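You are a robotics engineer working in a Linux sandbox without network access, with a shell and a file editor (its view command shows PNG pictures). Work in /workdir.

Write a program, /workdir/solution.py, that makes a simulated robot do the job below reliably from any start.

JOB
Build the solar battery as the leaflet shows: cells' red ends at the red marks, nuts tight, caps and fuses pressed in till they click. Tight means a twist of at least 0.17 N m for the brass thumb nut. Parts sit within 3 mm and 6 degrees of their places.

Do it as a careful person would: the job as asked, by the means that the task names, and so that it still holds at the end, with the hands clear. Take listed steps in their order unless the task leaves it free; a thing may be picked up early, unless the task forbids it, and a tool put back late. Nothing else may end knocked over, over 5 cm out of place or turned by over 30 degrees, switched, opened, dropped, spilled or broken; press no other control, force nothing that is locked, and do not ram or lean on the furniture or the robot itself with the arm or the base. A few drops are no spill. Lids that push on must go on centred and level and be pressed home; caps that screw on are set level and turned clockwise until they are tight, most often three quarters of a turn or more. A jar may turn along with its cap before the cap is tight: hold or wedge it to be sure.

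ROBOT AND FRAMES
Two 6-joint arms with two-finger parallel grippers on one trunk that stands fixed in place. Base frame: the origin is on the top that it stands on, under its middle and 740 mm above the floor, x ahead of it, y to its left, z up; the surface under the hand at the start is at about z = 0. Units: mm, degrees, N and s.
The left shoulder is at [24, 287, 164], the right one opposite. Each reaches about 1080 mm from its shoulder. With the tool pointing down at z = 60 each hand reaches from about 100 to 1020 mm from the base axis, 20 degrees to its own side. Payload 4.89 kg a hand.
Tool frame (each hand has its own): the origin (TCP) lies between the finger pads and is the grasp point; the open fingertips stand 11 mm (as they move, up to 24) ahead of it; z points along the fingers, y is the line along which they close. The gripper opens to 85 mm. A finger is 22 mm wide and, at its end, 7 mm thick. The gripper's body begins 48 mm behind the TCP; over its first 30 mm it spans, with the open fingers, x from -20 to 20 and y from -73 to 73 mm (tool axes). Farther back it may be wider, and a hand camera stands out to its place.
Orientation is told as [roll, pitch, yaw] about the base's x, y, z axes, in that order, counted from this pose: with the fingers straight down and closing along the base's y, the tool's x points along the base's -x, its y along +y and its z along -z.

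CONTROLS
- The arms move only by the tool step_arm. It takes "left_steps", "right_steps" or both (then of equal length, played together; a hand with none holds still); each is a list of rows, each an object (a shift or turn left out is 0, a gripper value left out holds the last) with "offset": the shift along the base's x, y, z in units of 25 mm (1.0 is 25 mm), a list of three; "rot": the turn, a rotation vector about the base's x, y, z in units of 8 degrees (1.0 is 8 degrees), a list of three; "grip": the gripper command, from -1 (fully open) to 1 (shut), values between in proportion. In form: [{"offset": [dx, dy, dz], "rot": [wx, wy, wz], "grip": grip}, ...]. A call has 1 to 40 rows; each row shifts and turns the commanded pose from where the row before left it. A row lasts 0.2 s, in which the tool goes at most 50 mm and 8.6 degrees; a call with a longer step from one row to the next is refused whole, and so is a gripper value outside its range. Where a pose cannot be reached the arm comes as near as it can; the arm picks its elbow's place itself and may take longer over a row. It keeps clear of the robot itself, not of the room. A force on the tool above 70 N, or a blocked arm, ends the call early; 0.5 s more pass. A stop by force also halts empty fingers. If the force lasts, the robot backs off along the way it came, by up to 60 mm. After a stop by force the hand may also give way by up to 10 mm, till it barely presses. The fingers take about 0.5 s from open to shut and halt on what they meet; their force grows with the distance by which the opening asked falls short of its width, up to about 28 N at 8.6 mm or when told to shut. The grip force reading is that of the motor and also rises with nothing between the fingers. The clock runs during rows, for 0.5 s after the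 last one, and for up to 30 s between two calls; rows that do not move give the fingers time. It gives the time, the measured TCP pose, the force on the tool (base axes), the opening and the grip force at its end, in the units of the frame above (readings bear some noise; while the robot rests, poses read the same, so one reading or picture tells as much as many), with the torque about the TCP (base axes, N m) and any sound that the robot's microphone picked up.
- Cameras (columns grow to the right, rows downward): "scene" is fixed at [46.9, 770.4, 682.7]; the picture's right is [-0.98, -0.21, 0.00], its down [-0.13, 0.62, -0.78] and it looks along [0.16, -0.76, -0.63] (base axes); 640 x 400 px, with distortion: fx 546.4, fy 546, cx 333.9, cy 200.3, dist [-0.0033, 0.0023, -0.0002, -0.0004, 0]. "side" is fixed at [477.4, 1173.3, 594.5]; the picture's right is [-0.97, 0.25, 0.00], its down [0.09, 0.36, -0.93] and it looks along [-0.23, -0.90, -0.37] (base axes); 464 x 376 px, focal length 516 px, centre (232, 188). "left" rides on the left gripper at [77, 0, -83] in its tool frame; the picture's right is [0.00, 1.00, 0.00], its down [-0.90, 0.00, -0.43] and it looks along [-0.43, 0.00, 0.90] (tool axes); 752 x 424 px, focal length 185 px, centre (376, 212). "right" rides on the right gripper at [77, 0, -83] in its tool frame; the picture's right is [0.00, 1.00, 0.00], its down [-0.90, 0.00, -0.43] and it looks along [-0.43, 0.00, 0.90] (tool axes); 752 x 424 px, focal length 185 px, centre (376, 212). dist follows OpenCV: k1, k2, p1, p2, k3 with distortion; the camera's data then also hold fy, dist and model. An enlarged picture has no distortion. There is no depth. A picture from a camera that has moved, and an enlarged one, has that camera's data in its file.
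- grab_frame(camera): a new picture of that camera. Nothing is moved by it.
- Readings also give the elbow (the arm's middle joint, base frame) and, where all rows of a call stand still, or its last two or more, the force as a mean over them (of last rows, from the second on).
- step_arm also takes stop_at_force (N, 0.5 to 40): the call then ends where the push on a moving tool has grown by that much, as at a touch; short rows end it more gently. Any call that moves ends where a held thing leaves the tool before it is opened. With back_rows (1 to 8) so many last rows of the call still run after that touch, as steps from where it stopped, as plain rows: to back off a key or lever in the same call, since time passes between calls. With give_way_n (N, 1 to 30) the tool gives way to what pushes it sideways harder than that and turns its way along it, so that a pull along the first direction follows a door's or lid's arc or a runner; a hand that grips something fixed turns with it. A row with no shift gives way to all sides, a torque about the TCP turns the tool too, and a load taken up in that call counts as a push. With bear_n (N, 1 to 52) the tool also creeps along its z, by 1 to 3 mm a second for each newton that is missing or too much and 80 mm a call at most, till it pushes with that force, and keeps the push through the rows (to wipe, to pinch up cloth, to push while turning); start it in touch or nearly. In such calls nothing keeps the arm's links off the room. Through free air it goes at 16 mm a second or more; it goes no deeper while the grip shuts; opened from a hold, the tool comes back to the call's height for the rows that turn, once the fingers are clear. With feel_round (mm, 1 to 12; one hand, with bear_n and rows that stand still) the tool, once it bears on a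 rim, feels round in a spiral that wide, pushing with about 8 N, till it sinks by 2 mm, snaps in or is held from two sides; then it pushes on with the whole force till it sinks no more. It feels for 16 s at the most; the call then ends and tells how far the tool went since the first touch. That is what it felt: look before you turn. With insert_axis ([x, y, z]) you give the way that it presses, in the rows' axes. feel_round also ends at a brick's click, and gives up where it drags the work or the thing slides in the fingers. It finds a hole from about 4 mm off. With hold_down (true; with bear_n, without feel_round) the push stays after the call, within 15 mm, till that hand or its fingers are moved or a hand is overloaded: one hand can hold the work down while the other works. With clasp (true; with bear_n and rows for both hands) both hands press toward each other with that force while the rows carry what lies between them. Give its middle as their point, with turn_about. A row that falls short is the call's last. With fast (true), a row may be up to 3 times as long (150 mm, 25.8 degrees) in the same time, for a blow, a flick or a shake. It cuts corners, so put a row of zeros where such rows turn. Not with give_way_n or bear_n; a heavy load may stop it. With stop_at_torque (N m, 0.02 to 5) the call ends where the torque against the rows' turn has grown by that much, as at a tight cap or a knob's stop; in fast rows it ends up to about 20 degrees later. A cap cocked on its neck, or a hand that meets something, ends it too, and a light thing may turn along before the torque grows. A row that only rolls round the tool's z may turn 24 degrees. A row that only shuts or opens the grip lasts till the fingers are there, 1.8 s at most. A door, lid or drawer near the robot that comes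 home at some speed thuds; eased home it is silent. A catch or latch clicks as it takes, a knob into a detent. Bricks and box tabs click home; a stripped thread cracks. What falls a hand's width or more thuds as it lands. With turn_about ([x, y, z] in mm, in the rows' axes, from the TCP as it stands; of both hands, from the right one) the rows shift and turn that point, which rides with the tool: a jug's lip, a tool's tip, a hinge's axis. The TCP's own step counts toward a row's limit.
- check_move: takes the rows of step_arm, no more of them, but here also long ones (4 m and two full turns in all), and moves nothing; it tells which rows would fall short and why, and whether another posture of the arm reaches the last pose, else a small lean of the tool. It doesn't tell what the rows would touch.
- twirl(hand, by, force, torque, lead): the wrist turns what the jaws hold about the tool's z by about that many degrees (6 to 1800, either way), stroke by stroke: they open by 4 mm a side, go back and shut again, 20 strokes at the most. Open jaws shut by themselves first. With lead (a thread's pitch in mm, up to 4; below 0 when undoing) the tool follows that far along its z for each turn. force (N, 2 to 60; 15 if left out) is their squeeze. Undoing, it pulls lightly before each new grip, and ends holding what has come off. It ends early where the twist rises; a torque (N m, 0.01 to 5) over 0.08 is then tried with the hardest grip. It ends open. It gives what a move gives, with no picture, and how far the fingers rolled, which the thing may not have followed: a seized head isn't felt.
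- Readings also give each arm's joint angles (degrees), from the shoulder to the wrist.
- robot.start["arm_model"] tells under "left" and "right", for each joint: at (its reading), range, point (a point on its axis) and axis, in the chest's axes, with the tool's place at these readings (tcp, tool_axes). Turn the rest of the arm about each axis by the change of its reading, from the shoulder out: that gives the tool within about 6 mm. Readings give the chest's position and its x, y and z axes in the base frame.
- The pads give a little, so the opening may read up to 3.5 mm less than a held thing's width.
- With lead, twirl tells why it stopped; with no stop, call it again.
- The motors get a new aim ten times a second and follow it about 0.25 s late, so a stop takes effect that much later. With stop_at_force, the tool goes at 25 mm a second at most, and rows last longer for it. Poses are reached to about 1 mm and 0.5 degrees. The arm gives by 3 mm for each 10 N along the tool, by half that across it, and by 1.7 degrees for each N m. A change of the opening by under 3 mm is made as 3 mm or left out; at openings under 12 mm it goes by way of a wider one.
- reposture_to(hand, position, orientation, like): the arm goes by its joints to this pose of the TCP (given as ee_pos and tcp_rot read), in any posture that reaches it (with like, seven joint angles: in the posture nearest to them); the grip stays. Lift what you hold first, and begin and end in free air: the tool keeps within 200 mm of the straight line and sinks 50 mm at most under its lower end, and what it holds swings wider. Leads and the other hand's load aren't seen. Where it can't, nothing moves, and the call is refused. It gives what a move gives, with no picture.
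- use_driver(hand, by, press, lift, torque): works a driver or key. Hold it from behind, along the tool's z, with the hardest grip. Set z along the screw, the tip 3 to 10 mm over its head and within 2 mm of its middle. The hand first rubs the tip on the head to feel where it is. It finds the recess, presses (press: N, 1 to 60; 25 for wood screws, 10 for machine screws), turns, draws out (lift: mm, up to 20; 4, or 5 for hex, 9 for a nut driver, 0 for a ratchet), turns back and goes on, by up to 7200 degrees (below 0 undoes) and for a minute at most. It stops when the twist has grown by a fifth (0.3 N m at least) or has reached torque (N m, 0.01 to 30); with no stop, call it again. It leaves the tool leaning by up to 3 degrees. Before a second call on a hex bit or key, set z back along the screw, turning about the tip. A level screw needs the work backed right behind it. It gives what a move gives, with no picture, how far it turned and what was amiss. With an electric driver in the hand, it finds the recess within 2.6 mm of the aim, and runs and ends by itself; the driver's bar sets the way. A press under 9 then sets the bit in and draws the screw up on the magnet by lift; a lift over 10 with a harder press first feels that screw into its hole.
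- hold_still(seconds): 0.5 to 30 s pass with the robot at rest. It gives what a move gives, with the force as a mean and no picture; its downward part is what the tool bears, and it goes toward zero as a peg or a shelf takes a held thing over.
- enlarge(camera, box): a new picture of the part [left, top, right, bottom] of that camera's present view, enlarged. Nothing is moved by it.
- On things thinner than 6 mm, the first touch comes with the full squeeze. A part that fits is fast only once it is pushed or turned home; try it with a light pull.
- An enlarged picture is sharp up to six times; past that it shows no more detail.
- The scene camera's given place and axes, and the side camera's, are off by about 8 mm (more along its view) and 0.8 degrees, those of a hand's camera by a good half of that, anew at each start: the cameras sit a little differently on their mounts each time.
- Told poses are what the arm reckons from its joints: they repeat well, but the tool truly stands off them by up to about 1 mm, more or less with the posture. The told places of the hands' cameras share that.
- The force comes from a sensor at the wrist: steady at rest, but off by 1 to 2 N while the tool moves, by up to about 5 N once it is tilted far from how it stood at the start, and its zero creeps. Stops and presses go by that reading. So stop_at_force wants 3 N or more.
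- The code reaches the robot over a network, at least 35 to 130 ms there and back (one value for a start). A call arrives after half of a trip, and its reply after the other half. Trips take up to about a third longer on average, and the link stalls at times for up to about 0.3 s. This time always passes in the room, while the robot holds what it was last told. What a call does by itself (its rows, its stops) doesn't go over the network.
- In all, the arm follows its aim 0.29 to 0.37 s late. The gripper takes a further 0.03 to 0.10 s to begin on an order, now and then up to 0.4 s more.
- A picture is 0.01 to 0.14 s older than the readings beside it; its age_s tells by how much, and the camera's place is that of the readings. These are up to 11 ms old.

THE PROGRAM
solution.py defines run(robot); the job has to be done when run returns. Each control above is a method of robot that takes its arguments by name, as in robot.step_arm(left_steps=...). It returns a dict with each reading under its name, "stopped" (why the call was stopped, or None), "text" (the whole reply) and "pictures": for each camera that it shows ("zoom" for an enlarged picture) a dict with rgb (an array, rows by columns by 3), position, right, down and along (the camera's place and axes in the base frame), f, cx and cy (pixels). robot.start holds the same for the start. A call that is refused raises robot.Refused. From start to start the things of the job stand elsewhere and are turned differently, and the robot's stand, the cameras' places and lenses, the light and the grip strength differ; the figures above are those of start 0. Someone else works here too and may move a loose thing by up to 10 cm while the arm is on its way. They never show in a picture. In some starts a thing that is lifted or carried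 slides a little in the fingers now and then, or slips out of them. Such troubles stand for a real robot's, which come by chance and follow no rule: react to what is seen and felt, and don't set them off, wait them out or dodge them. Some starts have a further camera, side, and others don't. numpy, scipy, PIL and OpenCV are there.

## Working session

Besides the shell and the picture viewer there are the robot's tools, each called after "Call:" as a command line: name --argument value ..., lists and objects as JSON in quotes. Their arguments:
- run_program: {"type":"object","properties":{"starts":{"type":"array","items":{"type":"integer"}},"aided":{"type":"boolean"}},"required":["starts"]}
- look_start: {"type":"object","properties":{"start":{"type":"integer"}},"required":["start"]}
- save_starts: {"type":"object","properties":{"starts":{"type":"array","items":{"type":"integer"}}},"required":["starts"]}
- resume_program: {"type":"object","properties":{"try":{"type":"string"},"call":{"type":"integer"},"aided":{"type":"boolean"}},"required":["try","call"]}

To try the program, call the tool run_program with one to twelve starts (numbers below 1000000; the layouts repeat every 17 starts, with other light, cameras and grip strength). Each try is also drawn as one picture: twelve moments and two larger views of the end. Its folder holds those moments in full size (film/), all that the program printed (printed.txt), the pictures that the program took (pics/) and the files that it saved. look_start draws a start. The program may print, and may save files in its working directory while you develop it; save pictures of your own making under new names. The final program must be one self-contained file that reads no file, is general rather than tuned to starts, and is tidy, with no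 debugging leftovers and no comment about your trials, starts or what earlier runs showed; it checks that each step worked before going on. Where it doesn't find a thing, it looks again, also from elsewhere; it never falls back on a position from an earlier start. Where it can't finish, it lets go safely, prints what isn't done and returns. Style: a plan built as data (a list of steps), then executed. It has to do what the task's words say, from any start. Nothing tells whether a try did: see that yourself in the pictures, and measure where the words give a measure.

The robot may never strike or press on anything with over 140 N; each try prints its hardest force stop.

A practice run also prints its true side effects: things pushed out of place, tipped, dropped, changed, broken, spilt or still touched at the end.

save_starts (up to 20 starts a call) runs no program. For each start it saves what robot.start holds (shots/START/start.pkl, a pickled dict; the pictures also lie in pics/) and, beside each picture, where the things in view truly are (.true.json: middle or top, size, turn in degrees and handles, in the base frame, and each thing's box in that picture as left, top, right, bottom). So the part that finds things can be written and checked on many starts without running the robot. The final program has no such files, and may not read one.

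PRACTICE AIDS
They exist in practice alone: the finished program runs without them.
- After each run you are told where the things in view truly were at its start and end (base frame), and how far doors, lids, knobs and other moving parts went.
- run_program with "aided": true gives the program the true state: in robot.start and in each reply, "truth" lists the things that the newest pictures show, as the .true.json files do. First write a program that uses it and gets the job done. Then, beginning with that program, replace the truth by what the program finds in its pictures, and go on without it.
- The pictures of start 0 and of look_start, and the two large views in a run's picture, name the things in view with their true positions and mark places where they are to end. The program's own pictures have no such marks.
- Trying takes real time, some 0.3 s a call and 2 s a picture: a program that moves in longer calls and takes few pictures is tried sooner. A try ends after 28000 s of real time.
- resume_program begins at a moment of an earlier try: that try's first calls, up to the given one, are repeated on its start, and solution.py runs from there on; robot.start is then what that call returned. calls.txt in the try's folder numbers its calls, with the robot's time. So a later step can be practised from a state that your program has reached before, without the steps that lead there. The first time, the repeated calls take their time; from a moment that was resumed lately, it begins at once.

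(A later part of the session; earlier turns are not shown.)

Call:
run_program --starts '[184,185,186,187,188,189,190,191,192,193,194,195]' --aided false

```text
start 184: the program ran to its end; ended at 2596 s after 768 calls; force stops 0; side effects: none; picture: runs/034_start184/film.png
truly, at the start (base frame, mm): battery base middle [390.0, 90.0, 51.0], turned -90.0 degrees; blue battery cell middle [450.0, 475.0, 52.0], turned -90.0 degrees; blue battery cell middle [450.0, 395.0, 52.0], turned -90.0 degrees; blue battery cell middle [450.0, 315.0, 52.0], turned -90.0 degrees; red busbar middle [347.0, 317.0, 11.0], turned -165.0 degrees; orange busbar middle [325.0, 485.0, 11.0], turned 0.0 degrees; orange busbar middle [285.0, 115.0, 5.0], turned -76.0 degrees; black busbar middle [325.0, 425.0, 11.0], turned 0.0 degrees; white clamp bar middle [367.0, -150.0, 11.0], turned 0.0 degrees; clear terminal guard middle [366.0, -260.0, 41.0], turned 0.0 degrees; brass thumb nut middle [261.0, 446.0, 15.0], turned -48.0 degrees; brass thumb nut middle [168.0, 415.0, 9.0], turned -87.0 degrees; brass thumb nut middle [223.0, 360.0, 15.0], turned -13.0 degrees; brass thumb nut middle [144.0, 266.0, 9.0], turned -85.0 degrees; brass thumb nut middle [242.0, -94.0, 15.0], turned 90.0 degrees; brass thumb nut middle [294.0, -95.0, 15.0], turned 90.0 degrees
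truly, at the end (base frame, mm): battery base middle [390.0, 89.0, 51.0], turned -90.0 degrees; blue battery cell middle [390.0, 36.0, 55.0], turned -91.0 degrees; blue battery cell middle [391.0, 88.0, 55.0], turned 90.0 degrees; blue battery cell middle [391.0, 140.0, 55.0], turned -91.0 degrees; red busbar middle [358.0, 167.0, 93.0], turned 89.0 degrees; orange busbar middle [358.0, 63.0, 93.0], turned 90.0 degrees; orange busbar middle [424.0, 114.0, 93.0], turned -91.0 degrees; black busbar middle [423.0, 10.0, 93.0], turned -90.0 degrees; white clamp bar middle [391.0, 89.0, 89.0], turned 90.0 degrees; clear terminal guard middle [391.0, 88.0, 107.0], turned 90.0 degrees; brass thumb nut middle [358.0, 88.0, 100.0], turned 121.0 degrees; brass thumb nut middle [423.0, 36.0, 100.0], turned -20.0 degrees; brass thumb nut middle [424.0, 88.0, 100.0], turned -126.0 degrees; brass thumb nut middle [357.0, 37.0, 100.0], turned 159.0 degrees; brass thumb nut middle [358.0, 141.0, 100.0], turned -26.0 degrees; brass thumb nut middle [424.0, 140.0, 99.0], turned 50.0 degrees
nut 6: the left hand met something on its way down
The battery is built.
[c768] real 5240 cpu 127 MB 178 robot 2596.20

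start 185: the program ran to its end; ended at 2457 s after 722 calls; force stops 0; side effects: none; picture: runs/034_start185/film.png
truly, at the start (base frame, mm): battery base middle [433.0, -54.0, 51.0], turned 100.0 degrees; blue battery cell middle [450.0, 325.0, 52.0], turned -90.0 degrees; blue battery cell middle [450.0, 245.0, 52.0], turned -90.0 degrees; blue battery cell middle [450.0, 165.0, 52.0], turned -90.0 degrees; red busbar middle [299.0, 184.0, 11.0], turned 147.0 degrees; orange busbar middle [325.0, 335.0, 11.0], turned 0.0 degrees; orange busbar middle [277.0, 13.0, 5.0], turned 109.0 degrees; black busbar middle [325.0, 275.0, 11.0], turned 0.0 degrees; white clamp bar middle [365.0, -315.0, 11.0], turned 0.0 degrees; clear terminal guard middle [365.0, -425.0, 41.0], turned 0.0 degrees; brass thumb nut middle [74.0, 305.0, 9.0], turned -60.0 degrees; brass thumb nut middle [200.0, 280.0, 10.0], turned 1.0 degrees; brass thumb nut middle [148.0, 127.0, 9.0], turned -90.0 degrees; brass thumb nut middle [224.0, 87.0, 9.0], turned -22.0 degrees; brass thumb nut middle [240.0, -260.0, 15.0], turned 90.0 degrees; brass thumb nut middle [291.0, -243.0, 15.0], turned -179.0 degrees
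truly, at the end (base frame, mm): battery base middle [433.0, -54.0, 51.0], turned 100.0 degrees; blue battery cell middle [424.0, -3.0, 55.0], turned 100.0 degrees; blue battery cell middle [433.0, -54.0, 55.0], turned -80.0 degrees; blue battery cell middle [442.0, -105.0, 55.0], turned 101.0 degrees; red busbar middle [480.0, -124.0, 93.0], turned -79.0 degrees; orange busbar middle [460.0, -23.0, 93.0], turned -80.0 degrees; orange busbar middle [405.0, -85.0, 93.0], turned 100.0 degrees; black busbar middle [388.0, 17.0, 93.0], turned -80.0 degrees; white clamp bar middle [434.0, -53.0, 89.0], turned 100.0 degrees; clear terminal guard middle [433.0, -53.0, 107.0], turned 100.0 degrees; brass thumb nut middle [392.0, -9.0, 100.0], turned -127.0 degrees; brass thumb nut middle [457.0, 2.0, 100.0], turned -163.0 degrees; brass thumb nut middle [400.0, -60.0, 100.0], turned -50.0 degrees; brass thumb nut middle [474.0, -99.0, 100.0], turned 15.0 degrees; brass thumb nut middle [465.0, -48.0, 100.0], turned -171.0 degrees; brass thumb nut middle [409.0, -111.0, 100.0], turned -52.0 degrees
red busbar: what was held has slipped out
The battery is built.
[c722] real 5242 cpu 118 MB 177 robot 2456.50

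start 186: the program ran to its end; ended at 2578 s after 837 calls; force stops 0; side effects: none; picture: runs/034_start186/film.png
truly, at the start (base frame, mm): battery base middle [328.0, -50.0, 51.0], turned 92.0 degrees; blue battery cell middle [450.0, 325.0, 52.0], turned -90.0 degrees; blue battery cell middle [450.0, 245.0, 52.0], turned -90.0 degrees; blue battery cell middle [460.0, 170.0, 52.0], turned 64.0 degrees; red busbar middle [325.0, 215.0, 11.0], turned 0.0 degrees; orange busbar middle [325.0, 335.0, 11.0], turned 0.0 degrees; orange busbar middle [325.0, 155.0, 11.0], turned 0.0 degrees; black busbar middle [325.0, 275.0, 11.0], turned 0.0 degrees; white clamp bar middle [365.0, -315.0, 11.0], turned 0.0 degrees; clear terminal guard middle [365.0, -425.0, 41.0], turned 0.0 degrees; brass thumb nut middle [175.0, 353.0, 9.0], turned 108.0 degrees; brass thumb nut middle [170.0, 274.0, 9.0], turned 59.0 degrees; brass thumb nut middle [240.0, 215.0, 15.0], turned 90.0 degrees; brass thumb nut middle [183.0, 131.0, 9.0], turned -14.0 degrees; brass thumb nut middle [243.0, -219.0, 10.0], turned -143.0 degrees; brass thumb nut middle [292.0, -260.0, 15.0], turned 90.0 degrees
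truly, at the end (base frame, mm): battery base middle [250.0, -51.0, 51.0], turned 91.0 degrees; blue battery cell middle [249.0, 0.0, 55.0], turned 91.0 degrees; blue battery cell middle [250.0, -51.0, 55.0], turned -89.0 degrees; blue battery cell middle [251.0, -103.0, 55.0], turned 91.0 degrees; red busbar middle [285.0, -128.0, 93.0], turned -88.0 degrees; orange busbar middle [283.0, -25.0, 93.0], turned -90.0 degrees; orange busbar middle [217.0, -78.0, 93.0], turned -90.0 degrees; black busbar middle [216.0, 26.0, 93.0], turned -89.0 degrees; white clamp bar middle [250.0, -51.0, 89.0], turned 91.0 degrees; clear terminal guard middle [250.0, -52.0, 107.0], turned 91.0 degrees; brass thumb nut middle [216.0, 0.0, 100.0], turned 6.0 degrees; brass thumb nut middle [282.0, 1.0, 100.0], turned -103.0 degrees; brass thumb nut middle [217.0, -52.0, 100.0], turned -7.0 degrees; brass thumb nut middle [218.0, -103.0, 100.0], turned -54.0 degrees; brass thumb nut middle [283.0, -50.0, 100.0], turned 153.0 degrees; brass thumb nut middle [284.0, -102.0, 100.0], turned 114.0 degrees
first cell: the base has been moved
first cell: the left hand can't get there
nut 6: what was held has slipped out
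The battery is built.
[c837] real 5118 cpu 123 MB 178 robot 2577.70

start 187: the program ran to its end; ended at 2795 s after 850 calls; force stops 0; side effects: none; picture: runs/034_start187/film.png
truly, at the start (base frame, mm): battery base middle [342.0, -47.0, 51.0], turned -96.0 degrees; blue battery cell middle [435.0, 349.0, 52.0], turned 86.0 degrees; blue battery cell middle [450.0, 245.0, 52.0], turned -90.0 degrees; blue battery cell middle [450.0, 165.0, 52.0], turned -90.0 degrees; red busbar middle [325.0, 215.0, 11.0], turned 0.0 degrees; orange busbar middle [325.0, 335.0, 11.0], turned 0.0 degrees; orange busbar middle [337.0, 154.0, 11.0], turned 6.0 degrees; black busbar middle [325.0, 275.0, 11.0], turned 0.0 degrees; white clamp bar middle [365.0, -315.0, 11.0], turned 0.0 degrees; clear terminal guard middle [365.0, -425.0, 41.0], turned 0.0 degrees; brass thumb nut middle [260.0, 326.0, 15.0], turned -39.0 degrees; brass thumb nut middle [70.0, 267.0, 9.0], turned 64.0 degrees; brass thumb nut middle [111.0, 156.0, 9.0], turned -176.0 degrees; brass thumb nut middle [122.0, 37.0, 9.0], turned 62.0 degrees; brass thumb nut middle [152.0, -227.0, 9.0], turned -120.0 degrees; brass thumb nut middle [292.0, -260.0, 15.0], turned 90.0 degrees
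truly, at the end (base frame, mm): battery base middle [342.0, -47.0, 51.0], turned -96.0 degrees; blue battery cell middle [337.0, -99.0, 55.0], turned -96.0 degrees; blue battery cell middle [343.0, -48.0, 55.0], turned 83.0 degrees; blue battery cell middle [349.0, 4.0, 55.0], turned -97.0 degrees; red busbar middle [319.0, 33.0, 93.0], turned -97.0 degrees; orange busbar middle [307.0, -69.0, 93.0], turned -96.0 degrees; orange busbar middle [378.0, -26.0, 93.0], turned -97.0 degrees; black busbar middle [367.0, -129.0, 93.0], turned -97.0 degrees; white clamp bar middle [343.0, -47.0, 89.0], turned 84.0 degrees; clear terminal guard middle [342.0, -48.0, 107.0], turned 84.0 degrees; brass thumb nut middle [370.0, -102.0, 100.0], turned -135.0 degrees; brass thumb nut middle [376.0, -52.0, 99.0], turned 16.0 degrees; brass thumb nut middle [305.0, -95.0, 100.0], turned -172.0 degrees; brass thumb nut middle [382.0, 0.0, 100.0], turned -180.0 degrees; brass thumb nut middle [310.0, -44.0, 100.0], turned -3.0 degrees; brass thumb nut middle [316.0, 8.0, 100.0], turned -180.0 degrees
nut 4: what was held has slipped out
nut 5: the thumb nut has been moved
nut 6: the thumb nut has been moved, and maybe its tray
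guard: the right hand met something on its way
The battery is built.
[c850] real 5702 cpu 151 MB 178 robot 2795.20

start 188: the program ran to its end; ended at 39 s after 59 calls; force stops 0; side effects: none; picture: runs/034_start188/film.png
truly, at the start (base frame, mm): battery base middle [373.0, 371.0, 51.0], turned 156.0 degrees; blue battery cell middle [450.0, 725.0, 52.0], turned -90.0 degrees; blue battery cell middle [450.0, 645.0, 52.0], turned -90.0 degrees; blue battery cell middle [454.0, 551.0, 52.0], turned -104.0 degrees; red busbar middle [325.0, 615.0, 11.0], turned 0.0 degrees; orange busbar middle [325.0, 735.0, 11.0], turned 0.0 degrees; orange busbar middle [306.0, 543.0, 11.0], turned 26.0 degrees; black busbar middle [325.0, 675.0, 11.0], turned 0.0 degrees; white clamp bar middle [365.0, 85.0, 11.0], turned 0.0 degrees; clear terminal guard middle [365.0, -25.0, 41.0], turned 0.0 degrees; brass thumb nut middle [64.0, 706.0, 9.0], turned 64.0 degrees; brass thumb nut middle [140.0, 698.0, 9.0], turned 36.0 degrees; brass thumb nut middle [255.0, 596.0, 15.0], turned -18.0 degrees; brass thumb nut middle [152.0, 550.0, 9.0], turned 17.0 degrees; brass thumb nut middle [154.0, 166.0, 9.0], turned -50.0 degrees; brass thumb nut middle [292.0, 140.0, 15.0], turned 90.0 degrees
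truly, at the end (base frame, mm): battery base middle [373.0, 371.0, 51.0], turned 156.0 degrees; blue battery cell middle [451.0, 725.0, 52.0], turned -90.0 degrees; blue battery cell middle [457.0, 633.0, 52.0], turned -90.0 degrees; blue battery cell middle [455.0, 551.0, 52.0], turned -104.0 degrees; red busbar middle [325.0, 615.0, 11.0], turned 0.0 degrees; orange busbar middle [325.0, 735.0, 11.0], turned 0.0 degrees; orange busbar middle [307.0, 543.0, 11.0], turned 26.0 degrees; black busbar middle [325.0, 675.0, 11.0], turned 0.0 degrees; white clamp bar middle [365.0, 85.0, 11.0], turned 0.0 degrees; clear terminal guard middle [365.0, -25.0, 41.0], turned 0.0 degrees; brass thumb nut middle [64.0, 706.0, 9.0], turned 64.0 degrees; brass thumb nut middle [140.0, 698.0, 9.0], turned 36.0 degrees; brass thumb nut middle [255.0, 596.0, 15.0], turned -18.0 degrees; brass thumb nut middle [152.0, 550.0, 9.0], turned 17.0 degrees; brass thumb nut middle [154.0, 166.0, 9.0], turned -50.0 degrees; brass thumb nut middle [292.0, 140.0, 15.0], turned 90.0 degrees
first cell: the left hand was stopped on its way
first cell: the left hand can't get there
first cell: the left hand can't get there
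first cell: the left hand can't get there
first cell: the left hand can't get there
first cell: the left hand can't get there
first cell: the left hand can't get there
first cell: the left hand can't get there
first cell: the left hand can't get there
first cell: the left hand can't get there
first cell: the left hand can't get there
first cell: the left hand can't get there
first cell: the left hand was stopped on its way
first cell: the left hand can't get there
Not done: first cell, middle cell, last cell, clamp bar, red busbar, first orange busbar, second orange busbar, black busbar, nut 1, nut 2, nut 3, nut 4, nut 5, nut 6, red cap, black cap, green fuse, yellow fuse, guard
[c59] real 71 cpu 1 MB 102 robot 38.30

start 189: the program ran to its end; ended at 2353 s after 730 calls; force stops 0; side effects: none; picture: runs/034_start189/film.png
truly, at the start (base frame, mm): battery base middle [338.0, -74.0, 51.0], turned 0.0 degrees; blue battery cell middle [450.0, 325.0, 52.0], turned -90.0 degrees; blue battery cell middle [464.0, 247.0, 52.0], turned 83.0 degrees; blue battery cell middle [450.0, 165.0, 52.0], turned -90.0 degrees; red busbar middle [325.0, 215.0, 11.0], turned 0.0 degrees; orange busbar middle [325.0, 335.0, 11.0], turned 0.0 degrees; orange busbar middle [325.0, 155.0, 11.0], turned 0.0 degrees; black busbar middle [325.0, 275.0, 11.0], turned 0.0 degrees; white clamp bar middle [365.0, -315.0, 11.0], turned 0.0 degrees; clear terminal guard middle [365.0, -425.0, 41.0], turned 0.0 degrees; brass thumb nut middle [225.0, 367.0, 15.0], turned -46.0 degrees; brass thumb nut middle [202.0, 290.0, 10.0], turned -113.0 degrees; brass thumb nut middle [132.0, 246.0, 9.0], turned 130.0 degrees; brass thumb nut middle [153.0, 154.0,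 9.0], turned -124.0 degrees; brass thumb nut middle [240.0, -260.0, 15.0], turned 90.0 degrees; brass thumb nut middle [278.0, -281.0, 15.0], turned 180.0 degrees
truly, at the end (base frame, mm): battery base middle [338.0, -75.0, 51.0], turned 0.0 degrees; blue battery cell middle [390.0, -75.0, 55.0], turned -1.0 degrees; blue battery cell middle [338.0, -75.0, 55.0], turned 179.0 degrees; blue battery cell middle [286.0, -74.0, 55.0], turned 0.0 degrees; red busbar middle [260.0, -107.0, 93.0], turned 0.0 degrees; orange busbar middle [363.0, -108.0, 93.0], turned 0.0 degrees; orange busbar middle [311.0, -42.0, 93.0], turned 180.0 degrees; black busbar middle [415.0, -42.0, 93.0], turned 1.0 degrees; white clamp bar middle [338.0, -74.0, 89.0], turned 0.0 degrees; clear terminal guard middle [337.0, -75.0, 107.0], turned 0.0 degrees; brass thumb nut middle [390.0, -42.0, 100.0], turned 96.0 degrees; brass thumb nut middle [389.0, -108.0, 100.0], turned 62.0 degrees; brass thumb nut middle [338.0, -42.0, 100.0], turned 172.0 degrees; brass thumb nut middle [337.0, -108.0, 100.0], turned -144.0 degrees; brass thumb nut middle [286.0, -41.0, 100.0], turned -167.0 degrees; brass thumb nut middle [286.0, -107.0, 100.0], turned -133.0 degrees
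The battery is built.
[c730] real 5249 cpu 99 MB 177 robot 2353.40

start 190: the program ran to its end; ended at 2388 s after 726 calls; force stops 0; side effects: none; picture: runs/034_start190/film.png
truly, at the start (base frame, mm): battery base middle [349.0, -32.0, 51.0], turned 153.0 degrees; blue battery cell middle [450.0, 325.0, 52.0], turned -90.0 degrees; blue battery cell middle [450.0, 245.0, 52.0], turned -90.0 degrees; blue battery cell middle [450.0, 165.0, 52.0], turned -90.0 degrees; red busbar middle [342.0, 198.0, 11.0], turned 16.0 degrees; orange busbar middle [325.0, 335.0, 11.0], turned 0.0 degrees; orange busbar middle [325.0, 155.0, 11.0], turned 0.0 degrees; black busbar middle [325.0, 275.0, 11.0], turned 0.0 degrees; white clamp bar middle [365.0, -315.0, 11.0], turned 0.0 degrees; clear terminal guard middle [365.0, -425.0, 41.0], turned 0.0 degrees; brass thumb nut middle [54.0, 278.0, 9.0], turned 120.0 degrees; brass thumb nut middle [110.0, 255.0, 9.0], turned -79.0 degrees; brass thumb nut middle [172.0, 131.0, 9.0], turned 13.0 degrees; brass thumb nut middle [255.0, 178.0, 15.0], turned -77.0 degrees; brass thumb nut middle [275.0, -251.0, 15.0], turned 154.0 degrees; red post cap middle [344.0, -260.0, 16.0], turned 90.0 degrees
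truly, at the end (base frame, mm): battery base middle [349.0, -32.0, 51.0], turned 153.0 degrees; blue battery cell middle [303.0, -9.0, 55.0], turned 153.0 degrees; blue battery cell middle [349.0, -33.0, 55.0], turned -27.0 degrees; blue battery cell middle [396.0, -55.0, 55.0], turned 153.0 degrees; red busbar middle [434.0, -37.0, 93.0], turned -26.0 degrees; orange busbar middle [341.0, 8.0, 93.0], turned -27.0 degrees; orange busbar middle [357.0, -74.0, 93.0], turned -26.0 degrees; black busbar middle [265.0, -27.0, 93.0], turned -27.0 degrees; white clamp bar middle [349.0, -32.0, 89.0], turned -26.0 degrees; clear terminal guard middle [349.0, -32.0, 107.0], turned -26.0 degrees; brass thumb nut middle [288.0, -39.0, 100.0], turned 149.0 degrees; brass thumb nut middle [318.0, 20.0, 100.0], turned 115.0 degrees; brass thumb nut middle [364.0, -3.0, 100.0], turned -58.0 degrees; brass thumb nut middle [381.0, -84.0, 100.0], turned 123.0 degrees; brass thumb nut middle [335.0, -62.0, 100.0], turned -132.0 degrees; brass thumb nut middle [411.0, -25.0, 100.0], turned 78.0 degrees
last cell: what was held has slipped out
The battery is built.
[c726] real 5163 cpu 106 MB 177 robot 2387.70

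start 191: the program ran to its end; ended at 2562 s after 786 calls; force stops 0; side effects: none; picture: runs/034_start191/film.png
truly, at the start (base frame, mm): battery base middle [428.0, -39.0, 51.0], turned 87.0 degrees; blue battery cell middle [450.0, 325.0, 52.0], turned -90.0 degrees; blue battery cell middle [450.0, 245.0, 52.0], turned -90.0 degrees; blue battery cell middle [450.0, 165.0, 52.0], turned -90.0 degrees; red busbar middle [325.0, 215.0, 11.0], turned 0.0 degrees; orange busbar middle [325.0, 335.0, 11.0], turned 0.0 degrees; orange busbar middle [332.0, 166.0, 11.0], turned -31.0 degrees; black busbar middle [325.0, 275.0, 11.0], turned 0.0 degrees; white clamp bar middle [365.0, -315.0, 11.0], turned 0.0 degrees; clear terminal guard middle [365.0, -425.0, 41.0], turned 0.0 degrees; brass thumb nut middle [92.0, 315.0, 9.0], turned 130.0 degrees; brass thumb nut middle [147.0, 286.0, 9.0], turned 164.0 degrees; brass thumb nut middle [89.0, 171.0, 9.0], turned -37.0 degrees; brass thumb nut middle [202.0, 125.0, 10.0], turned -69.0 degrees; brass thumb nut middle [240.0, -260.0, 15.0], turned 90.0 degrees; brass thumb nut middle [292.0, -260.0, 15.0], turned 90.0 degrees
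truly, at the end (base frame, mm): battery base middle [428.0, -39.0, 51.0], turned 87.0 degrees; blue battery cell middle [430.0, 13.0, 55.0], turned 87.0 degrees; blue battery cell middle [428.0, -39.0, 55.0], turned -94.0 degrees; blue battery cell middle [425.0, -90.0, 55.0], turned 87.0 degrees; red busbar middle [456.0, -119.0, 93.0], turned -93.0 degrees; orange busbar middle [462.0, -15.0, 93.0], turned -93.0 degrees; orange busbar middle [393.0, -63.0, 93.0], turned -94.0 degrees; black busbar middle [400.0, 40.0, 93.0], turned -93.0 degrees; white clamp bar middle [427.0, -38.0, 89.0], turned 87.0 degrees; clear terminal guard middle [428.0, -39.0, 107.0], turned 87.0 degrees; brass thumb nut middle [463.0, 11.0, 100.0], turned -129.0 degrees; brass thumb nut middle [395.0, -37.0, 100.0], turned -10.0 degrees; brass thumb nut middle [461.0, -41.0, 100.0], turned 109.0 degrees; brass thumb nut middle [392.0, -88.0, 100.0], turned 47.0 degrees; brass thumb nut middle [458.0, -92.0, 100.0], turned 167.0 degrees; brass thumb nut middle [397.0, 15.0, 100.0], turned -155.0 degrees
nut 1: the thumb nut has been moved
nut 5: the left hand can't get there
nut 6: the thumb nut has been moved, and maybe its tray
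The battery is built.
[c786] real 5595 cpu 140 MB 179 robot 2561.60

start 192: the program ran to its end; ended at 2750 s after 882 calls; force stops 0; side effects: none; picture: runs/034_start192/film.png
truly, at the start (base frame, mm): battery base middle [399.0, 55.0, 51.0], turned -91.0 degrees; blue battery cell middle [427.0, 433.0, 52.0], turned 87.0 degrees; blue battery cell middle [450.0, 345.0, 52.0], turned -90.0 degrees; blue battery cell middle [450.0, 265.0, 52.0], turned -90.0 degrees; red busbar middle [354.0, 259.0, 11.0], turned -135.0 degrees; orange busbar middle [325.0, 435.0, 11.0], turned 0.0 degrees; orange busbar middle [284.0, 139.0, 5.0], turned -142.0 degrees; black busbar middle [325.0, 375.0, 11.0], turned 0.0 degrees; white clamp bar middle [365.0, -215.0, 11.0], turned 0.0 degrees; clear terminal guard middle [365.0, -325.0, 41.0], turned 0.0 degrees; brass thumb nut middle [188.0, 457.0, 11.0], turned 74.0 degrees; brass thumb nut middle [259.0, 393.0, 15.0], turned 146.0 degrees; brass thumb nut middle [139.0, 240.0, 9.0], turned 16.0 degrees; brass thumb nut middle [182.0, 193.0, 9.0], turned -173.0 degrees; brass thumb nut middle [163.0, -128.0, 9.0], turned 67.0 degrees; brass thumb nut middle [292.0, -160.0, 15.0], turned 90.0 degrees
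truly, at the end (base frame, mm): battery base middle [399.0, 55.0, 51.0], turned -91.0 degrees; blue battery cell middle [399.0, 3.0, 55.0], turned -91.0 degrees; blue battery cell middle [400.0, 55.0, 55.0], turned 89.0 degrees; blue battery cell middle [400.0, 107.0, 55.0], turned -91.0 degrees; red busbar middle [367.0, 134.0, 93.0], turned 89.0 degrees; orange busbar middle [366.0, 30.0, 93.0], turned -90.0 degrees; orange busbar middle [432.0, 80.0, 93.0], turned -91.0 degrees; black busbar middle [432.0, -23.0, 93.0], turned -91.0 degrees; white clamp bar middle [400.0, 55.0, 89.0], turned 89.0 degrees; clear terminal guard middle [400.0, 54.0, 107.0], turned 89.0 degrees; brass thumb nut middle [432.0, 2.0, 100.0], turned 116.0 degrees; brass thumb nut middle [366.0, 3.0, 100.0], turned 140.0 degrees; brass thumb nut middle [433.0, 106.0, 100.0], turned 66.0 degrees; brass thumb nut middle [433.0, 54.0, 99.0], turned 42.0 degrees; brass thumb nut middle [367.0, 56.0, 100.0], turned -59.0 degrees; brass thumb nut middle [367.0, 108.0, 100.0], turned 54.0 degrees
red busbar: the red busbar has been moved
red busbar: the red busbar has been moved, and maybe its tray
The battery is built.
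[c882] real 5626 cpu 200 MB 208 robot 2750.10

start 193: the program ran to its end; ended at 2480 s after 741 calls; force stops 0; side effects: none; picture: runs/034_start193/film.png
truly, at the start (base frame, mm): battery base middle [306.0, -71.0, 51.0], turned -152.0 degrees; blue battery cell middle [470.0, 327.0, 51.0], turned -40.0 degrees; blue battery cell middle [450.0, 245.0, 52.0], turned -90.0 degrees; blue battery cell middle [450.0, 165.0, 52.0], turned -90.0 degrees; red busbar middle [447.0, 89.0, 5.0], turned -171.0 degrees; orange busbar middle [325.0, 335.0, 11.0], turned 0.0 degrees; orange busbar middle [279.0, 162.0, 11.0], turned 37.0 degrees; black busbar middle [325.0, 275.0, 11.0], turned 0.0 degrees; white clamp bar middle [365.0, -315.0, 11.0], turned 0.0 degrees; clear terminal guard middle [365.0, -425.0, 41.0], turned 0.0 degrees; brass thumb nut middle [232.0, 389.0, 10.0], turned -108.0 degrees; brass thumb nut middle [256.0, 298.0, 15.0], turned 37.0 degrees; brass thumb nut middle [246.0, 227.0, 15.0], turned 7.0 degrees; brass thumb nut middle [175.0, 210.0, 9.0], turned 132.0 degrees; brass thumb nut middle [173.0, -231.0, 9.0], turned 174.0 degrees; brass thumb nut middle [305.0, -255.0, 15.0], turned -99.0 degrees
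truly, at the end (base frame, mm): battery base middle [306.0, -71.0, 51.0], turned -152.0 degrees; blue battery cell middle [259.0, -96.0, 55.0], turned -152.0 degrees; blue battery cell middle [306.0, -71.0, 55.0], turned 27.0 degrees; blue battery cell middle [351.0, -47.0, 55.0], turned -152.0 degrees; red busbar middle [359.0, -5.0, 93.0], turned -153.0 degrees; orange busbar middle [267.0, -55.0, 93.0], turned 28.0 degrees; orange busbar middle [344.0, -88.0, 93.0], turned 28.0 degrees; black busbar middle [252.0, -137.0, 93.0], turned 28.0 degrees; white clamp bar middle [306.0, -71.0, 89.0], turned 28.0 degrees; clear terminal guard middle [305.0, -72.0, 107.0], turned 28.0 degrees; brass thumb nut middle [275.0, -125.0, 100.0], turned -58.0 degrees; brass thumb nut middle [244.0, -67.0, 100.0], turned 4.0 degrees; brass thumb nut middle [321.0, -101.0, 100.0], turned 49.0 degrees; brass thumb nut middle [291.0, -42.0, 100.0], turned -162.0 degrees; brass thumb nut middle [367.0, -76.0, 100.0], turned 93.0 degrees; brass thumb nut middle [336.0, -18.0, 100.0], turned -74.0 degrees
nut 6: the jaws didn't get hold of the thumb nut
The battery is built.
[c741] real 5432 cpu 117 MB 177 robot 2479.90

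start 194: the program ran to its end; ended at 2509 s after 764 calls; force stops 0; side effects: none; picture: runs/034_start194/film.png
truly, at the start (base frame, mm): battery base middle [394.0, 256.0, 51.0], turned -91.0 degrees; blue battery cell middle [432.0, 616.0, 52.0], turned -86.0 degrees; blue battery cell middle [450.0, 545.0, 52.0], turned -90.0 degrees; blue battery cell middle [450.0, 465.0, 52.0], turned -90.0 degrees; red busbar middle [325.0, 515.0, 11.0], turned 0.0 degrees; orange busbar middle [325.0, 635.0, 11.0], turned 0.0 degrees; orange busbar middle [276.0, 335.0, 5.0], turned -143.0 degrees; black busbar middle [325.0, 575.0, 11.0], turned 0.0 degrees; white clamp bar middle [365.0, -15.0, 11.0], turned 0.0 degrees; clear terminal guard middle [365.0, -125.0, 41.0], turned 0.0 degrees; brass thumb nut middle [67.0, 605.0, 9.0], turned -108.0 degrees; brass thumb nut middle [159.0, 621.0, 9.0], turned 60.0 degrees; brass thumb nut middle [261.0, 530.0, 15.0], turned -64.0 degrees; brass thumb nut middle [190.0, 415.0, 11.0], turned 122.0 degrees; brass thumb nut middle [240.0, 40.0, 15.0], turned 90.0 degrees; brass thumb nut middle [292.0, 40.0, 15.0], turned 90.0 degrees
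truly, at the end (base frame, mm): battery base middle [394.0, 256.0, 51.0], turned -91.0 degrees; blue battery cell middle [393.0, 204.0, 55.0], turned -91.0 degrees; blue battery cell middle [394.0, 256.0, 55.0], turned 89.0 degrees; blue battery cell middle [395.0, 307.0, 55.0], turned -91.0 degrees; red busbar middle [363.0, 334.0, 93.0], turned 89.0 degrees; orange busbar middle [361.0, 231.0, 93.0], turned 89.0 degrees; orange busbar middle [427.0, 281.0, 93.0], turned -91.0 degrees; black busbar middle [425.0, 177.0, 93.0], turned 89.0 degrees; white clamp bar middle [394.0, 256.0, 89.0], turned -91.0 degrees; clear terminal guard middle [394.0, 257.0, 107.0], turned -91.0 degrees; brass thumb nut middle [360.0, 205.0, 100.0], turned 21.0 degrees; brass thumb nut middle [427.0, 256.0, 100.0], turned -13.0 degrees; brass thumb nut middle [362.0, 257.0, 100.0], turned -87.0 degrees; brass thumb nut middle [426.0, 204.0, 100.0], turned -161.0 degrees; brass thumb nut middle [428.0, 306.0, 100.0], turned 5.0 degrees; brass thumb nut middle [362.0, 308.0, 100.0], turned 94.0 degrees
The battery is built.
[c764] real 5419 cpu 95 MB 175 robot 2509.10

start 195: the program ran to its end; ended at 2651 s after 858 calls; force stops 0; side effects: none; picture: runs/034_start195/film.png
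truly, at the start (base frame, mm): battery base middle [343.0, -84.0, 51.0], turned 171.0 degrees; blue battery cell middle [426.0, 407.0, 46.0], turned 98.0 degrees; blue battery cell middle [450.0, 245.0, 52.0], turned -90.0 degrees; blue battery cell middle [423.0, 143.0, 52.0], turned 95.0 degrees; red busbar middle [314.0, 216.0, 11.0], turned -125.0 degrees; orange busbar middle [325.0, 335.0, 11.0], turned 0.0 degrees; orange busbar middle [325.0, 155.0, 11.0], turned 0.0 degrees; black busbar middle [325.0, 275.0, 11.0], turned 0.0 degrees; white clamp bar middle [403.0, -320.0, 11.0], turned -174.0 degrees; clear terminal guard middle [365.0, -425.0, 41.0], turned 0.0 degrees; brass thumb nut middle [113.0, 301.0, 9.0], turned 80.0 degrees; brass thumb nut middle [240.0, 275.0, 15.0], turned 90.0 degrees; brass thumb nut middle [240.0, 215.0, 15.0], turned 90.0 degrees; brass thumb nut middle [194.0, 130.0, 9.0], turned 144.0 degrees; brass thumb nut middle [240.0, -260.0, 15.0], turned 90.0 degrees; brass thumb nut middle [292.0, -260.0, 15.0], turned 90.0 degrees
truly, at the end (base frame, mm): battery base middle [343.0, -84.0, 51.0], turned 171.0 degrees; blue battery cell middle [343.0, -84.0, 55.0], turned -8.0 degrees; blue battery cell middle [394.0, -92.0, 55.0], turned 171.0 degrees; blue battery cell middle [292.0, -77.0, 55.0], turned 172.0 degrees; red busbar middle [425.0, -63.0, 93.0], turned -8.0 degrees; orange busbar middle [323.0, -48.0, 93.0], turned -7.0 degrees; orange busbar middle [364.0, -121.0, 93.0], turned 170.0 degrees; black busbar middle [261.0, -105.0, 93.0], turned -8.0 degrees; white clamp bar middle [343.0, -85.0, 89.0], turned 172.0 degrees; clear terminal guard middle [342.0, -84.0, 107.0], turned -9.0 degrees; brass thumb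 nut middle [287.0, -109.0, 100.0], turned 123.0 degrees; brass thumb nut middle [297.0, -44.0, 100.0], turned 132.0 degrees; brass thumb nut middle [339.0, -117.0, 100.0], turned 36.0 degrees; brass thumb nut middle [348.0, -51.0, 100.0], turned 84.0 degrees; brass thumb nut middle [389.0, -125.0, 100.0], turned 141.0 degrees; brass thumb nut middle [399.0, -60.0, 100.0], turned 131.0 degrees
first cell: the left hand met something on its way
clamp bar: the jaws didn't get hold of the clamp bar
nut 6: the grip shut on nothing
The battery is built.
[c858] real 5739 cpu 175 MB 179 robot 2650.50
```

```bash
cd /workdir; head -50 runs/034_start188/trace.txt | cut -c1-330; head -20 runs/034_start188/calls.txt | cut -c1-250
```

```text
[c0 v0] == first cell
[c2 v0]      r step_ 12  [460.,-286.1,270.6] [0.2,-0.1,0.] F [0.,0.4,0.2] w 85.10
[c4 v0]      l step_ 12  [346.7,711.8,327.9] [0.1,7.9,0.2] F [-0.3,-0.2,0.7] w 85.10 the left forearm leant on something, up to 56 N hardest press of base, trunk or arm so far: 43 N stops so far: 1 stopped in row 12 (left hand): the arm was blocked (forearm on something outside); the commanded pose is now the measured one
[c4 v0]   ! survey the left hand was stopped on its way
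[c4 v0]   ! attempt the left hand was stopped on its way
[c4 v0] == first cell
[c6 v0]      l step_ 12  [339.8,680.8,335.1] [0.,10.2,15.2] F [-0.4,0.,0.7] w 85.10 the left forearm leant on something, up to 12 N hardest press of base, trunk or arm so far: 43 N stops so far: 1
[c9 v1]   refused left [440.,680.,335.] left hand would fall short: row 10 (row 10: joint 6 at its end (1 is at the shoulder); short by 10.0 mm and 1.0 degrees; another posture of the arm reaches the last pose) None
[c9 v1]   ! survey the left hand can't get there
[c9 v1]   ! attempt the left hand can't get there
[c9 v1] == first cell
[c11 v1]   refused left [340.,560.,335.] left hand would fall short: row 7, 8, 9, 10, 11, 12 (row 7: joint 1 at its end (1 is at the shoulder); short by 7.0 mm and 2.0 degrees; another posture of the arm reaches the last pose) None
[c11 v1]   ! survey the left hand can't get there
[c11 v1]   ! attempt the left hand can't get there
[c11 v1] == first cell
[c13 v1]      l step_ 12  [334.2,691.8,335.3] [-2.4,9.9,21.] F [0.,-0.7,0.6] w 85.10 the left forearm leant on something, up to 9 N hardest press of base, trunk or arm so far: 43 N stops so far: 1
[c16 v2]   refused left [340.,509.3,335.] left hand would fall short: row 1, 2, 3, 4, 5, 6, 7, 8, 9, 10, 11, 12 (row 1: joint 6 at its end (1 is at the shoulder); short by 18.0 mm and 1.0 degrees; another posture of the arm reaches the last p None
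[c16 v2]   ! survey the left hand can't get there
[c16 v2]   ! attempt the left hand can't get there
[c16 v2] == first cell
[c18 v2]      l step_ 12  [341.6,678.5,334.9] [0.3,9.8,0.5] F [-0.4,-0.2,0.5] w 85.10 the left forearm leant on something, up to 8 N hardest press of base, trunk or arm so far: 43 N stops so far: 1
[c21 v3]   refused left [340.,449.3,335.] left hand would fall short: row 4, 5, 6, 7, 8, 9, 10, 11, 12 (row 4: joint 1 at its end (1 is at the shoulder); short by 20.0 mm and 0.0 degrees; another posture of the arm reaches the last pose) None
[c21 v3]   ! survey the left hand can't get there
[c21 v3]   ! attempt the left hand can't get there
[c21 v3] == first cell
[c23 v3]      l step_ 12  [339.9,679.,334.8] [0.1,9.9,14.9] F [-0.6,-0.3,0.6] w 85.10 hardest press of base, trunk or arm so far: 43 N stops so far: 1
[c26 v4]   refused left [340.,569.3,335.] left hand would fall short: row 3, 4, 5, 6, 7, 8, 9, 10, 11, 12 (row 3: joint 6 at its end (1 is at the shoulder); short by 11.0 mm and 1.0 degrees; another posture of the arm reaches the last pose) None
[c26 v4]   ! survey the left hand can't get there
[c26 v4]   ! attempt the left hand can't get there
[c26 v4] == first cell
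[c28 v4]   refused left [440.,560.,335.] left hand would fall short: row 7, 8, 9, 10, 11, 12 (row 7: joint 1 at its end (1 is at the shoulder); short by 5.0 mm and 1.0 degrees; another posture of the arm reaches the last pose) None
[c28 v4]   ! survey the left hand can't get there
[c28 v4]   ! attempt the left hand can't get there
[c28 v4] == first cell
[c30 v4]      l step_ 12  [335.5,691.,335.2] [-2.5,10.,20.6] F [-0.7,-0.4,0.2] w 85.10 the left forearm leant on something, up to 8 N hardest press of base, trunk or arm so far: 43 N stops so far: 1
[c33 v5]   refused left [440.,509.3,335.] left hand would fall short: row 1, 2, 3, 4, 5, 6, 7, 8, 9, 10, 11, 12 (row 1: joint 6 at its end (1 is at the shoulder); short by 20.0 mm and 2.0 degrees; another posture of the arm reaches the last p None
[c33 v5]   ! survey the left hand can't get there
[c33 v5]   ! attempt the left hand can't get there
[c33 v5] == first cell
[c35 v5]      l step_ 12  [341.7,677.9,335.2] [0.4,9.8,0.6] F [-0.8,-0.3,0.7] w 85.10 the left upper arm leant on something, up to 8 N hardest press of base, trunk or arm so far: 43 N stops so far: 1
[c38 v6]   refused left [440.,449.3,335.] left hand would fall short: row 4, 5, 6, 7, 8, 9, 10, 11, 12 (row 4: joint 1 at its end (1 is at the shoulder); short by 18.0 mm and 1.0 degrees; another posture of the arm reaches the last pose) None
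[c38 v6]   ! survey the left hand can't get there
[c38 v6]   ! attempt the left hand can't get there
[c38 v6] == first cell
[c40 v6]      l step_ 12  [340.2,680.5,335.1] [0.1,10.,15.3] F [-0.5,-0.2,0.7] w 85.10 hardest press of base, trunk or arm so far: 43 N stops so far: 1
[c43 v7]   refused left [440.,569.3,335.] left hand would fall short: row 2, 3, 4, 5, 6, 7, 8, 9, 10, 11, 12 (row 2: joint 6 at its end (1 is at the shoulder); short by 7.0 mm and 1.0 degrees; another posture of the arm reaches the last pose) None
[c43 v7]   ! survey the left hand can't get there
[c43 v7]   ! attempt the left hand can't get there
[c43 v7] == first cell
[c45 v7]   refused left [340.,329.3,335.] left hand would fall short: row 2, 3, 4, 5, 6, 7, 8, 9, 10, 11, 12 (row 2: joint 6 at its end (1 is at the shoulder); short by 34.0 mm and 2.0 degrees; another posture of the arm reaches the last pose None
1 0.1 s check_move
2 3.2 s step_arm
3 3.2 s check_move
4 6.2 s step_arm
5 6.2 s check_move
6 9.3 s step_arm
7 9.4 s enlarge
8 9.5 s check_move
9 9.6 s check_move
10 9.7 s check_move
11 9.7 s check_move
12 9.8 s check_move
13 12.9 s step_arm
14 13.0 s enlarge
15 13.1 s check_move
16 13.1 s check_move
17 13.2 s check_move
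18 16.3 s step_arm
19 16.4 s enlarge
20 16.5 s check_move
```

View /workdir/runs/034_start188/film.png

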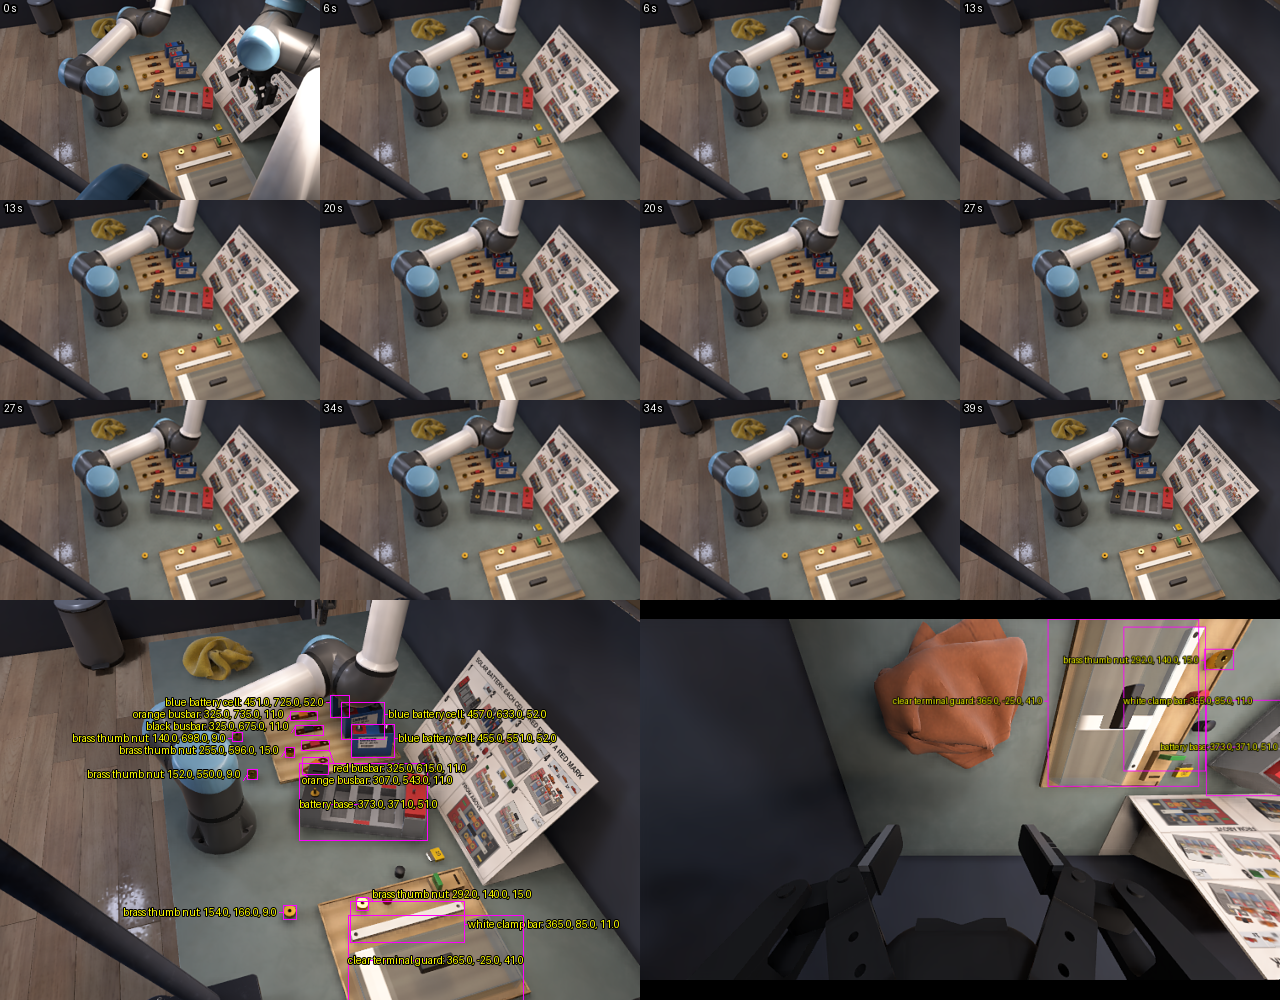

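Call:
save_starts --starts '[188,1004,1021,1038,1055,1072,1089,1106,1123,1140,1157,1174,1191,1208,1010,1027,1044,1061,1078,1095]'

```text
shots/188: start.pkl, pics/000_scene.true.json, pics/000_right.true.json, pics/000_left.true.json, pics/000_side.true.json
shots/1004: start.pkl, pics/000_scene.true.json, pics/000_right.true.json, pics/000_left.true.json, pics/000_side.true.json
shots/1021: start.pkl, pics/000_scene.true.json, pics/000_right.true.json, pics/000_left.true.json, pics/000_side.true.json
shots/1038: start.pkl, pics/000_scene.true.json, pics/000_right.true.json, pics/000_left.true.json, pics/000_side.true.json
shots/1055: start.pkl, pics/000_scene.true.json, pics/000_right.true.json, pics/000_left.true.json, pics/000_side.true.json
shots/1072: start.pkl, pics/000_scene.true.json, pics/000_right.true.json, pics/000_left.true.json, pics/000_side.true.json
shots/1089: start.pkl, pics/000_scene.true.json, pics/000_right.true.json, pics/000_left.true.json, pics/000_side.true.json
shots/1106: start.pkl, pics/000_scene.true.json, pics/000_right.true.json, pics/000_left.true.json, pics/000_side.true.json
shots/1123: start.pkl, pics/000_scene.true.json, pics/000_right.true.json, pics/000_left.true.json, pics/000_side.true.json
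shots/1140: start.pkl, pics/000_scene.true.json, pics/000_right.true.json, pics/000_left.true.json, pics/000_side.true.json
shots/1157: start.pkl, pics/000_scene.true.json, pics/000_right.true.json, pics/000_left.true.json, pics/000_side.true.json
shots/1174: start.pkl, pics/000_scene.true.json, pics/000_right.true.json, pics/000_left.true.json, pics/000_side.true.json
shots/1191: start.pkl, pics/000_scene.true.json, pics/000_right.true.json, pics/000_left.true.json, pics/000_side.true.json
shots/1208: start.pkl, pics/000_scene.true.json, pics/000_right.true.json, pics/000_left.true.json, pics/000_side.true.json
shots/1010: start.pkl, pics/000_scene.true.json, pics/000_right.true.json, pics/000_left.true.json, pics/000_side.true.json
shots/1027: start.pkl, pics/000_scene.true.json, pics/000_right.true.json, pics/000_left.true.json, pics/000_side.true.json
shots/1044: start.pkl, pics/000_scene.true.json, pics/000_right.true.json, pics/000_left.true.json, pics/000_side.true.json
shots/1061: start.pkl, pics/000_scene.true.json, pics/000_right.true.json, pics/000_left.true.json, pics/000_side.true.json
shots/1078: start.pkl, pics/000_scene.true.json, pics/000_right.true.json, pics/000_left.true.json, pics/000_side.true.json
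shots/1095: start.pkl, pics/000_scene.true.json, pics/000_right.true.json, pics/000_left.true.json, pics/000_side.true.json
```

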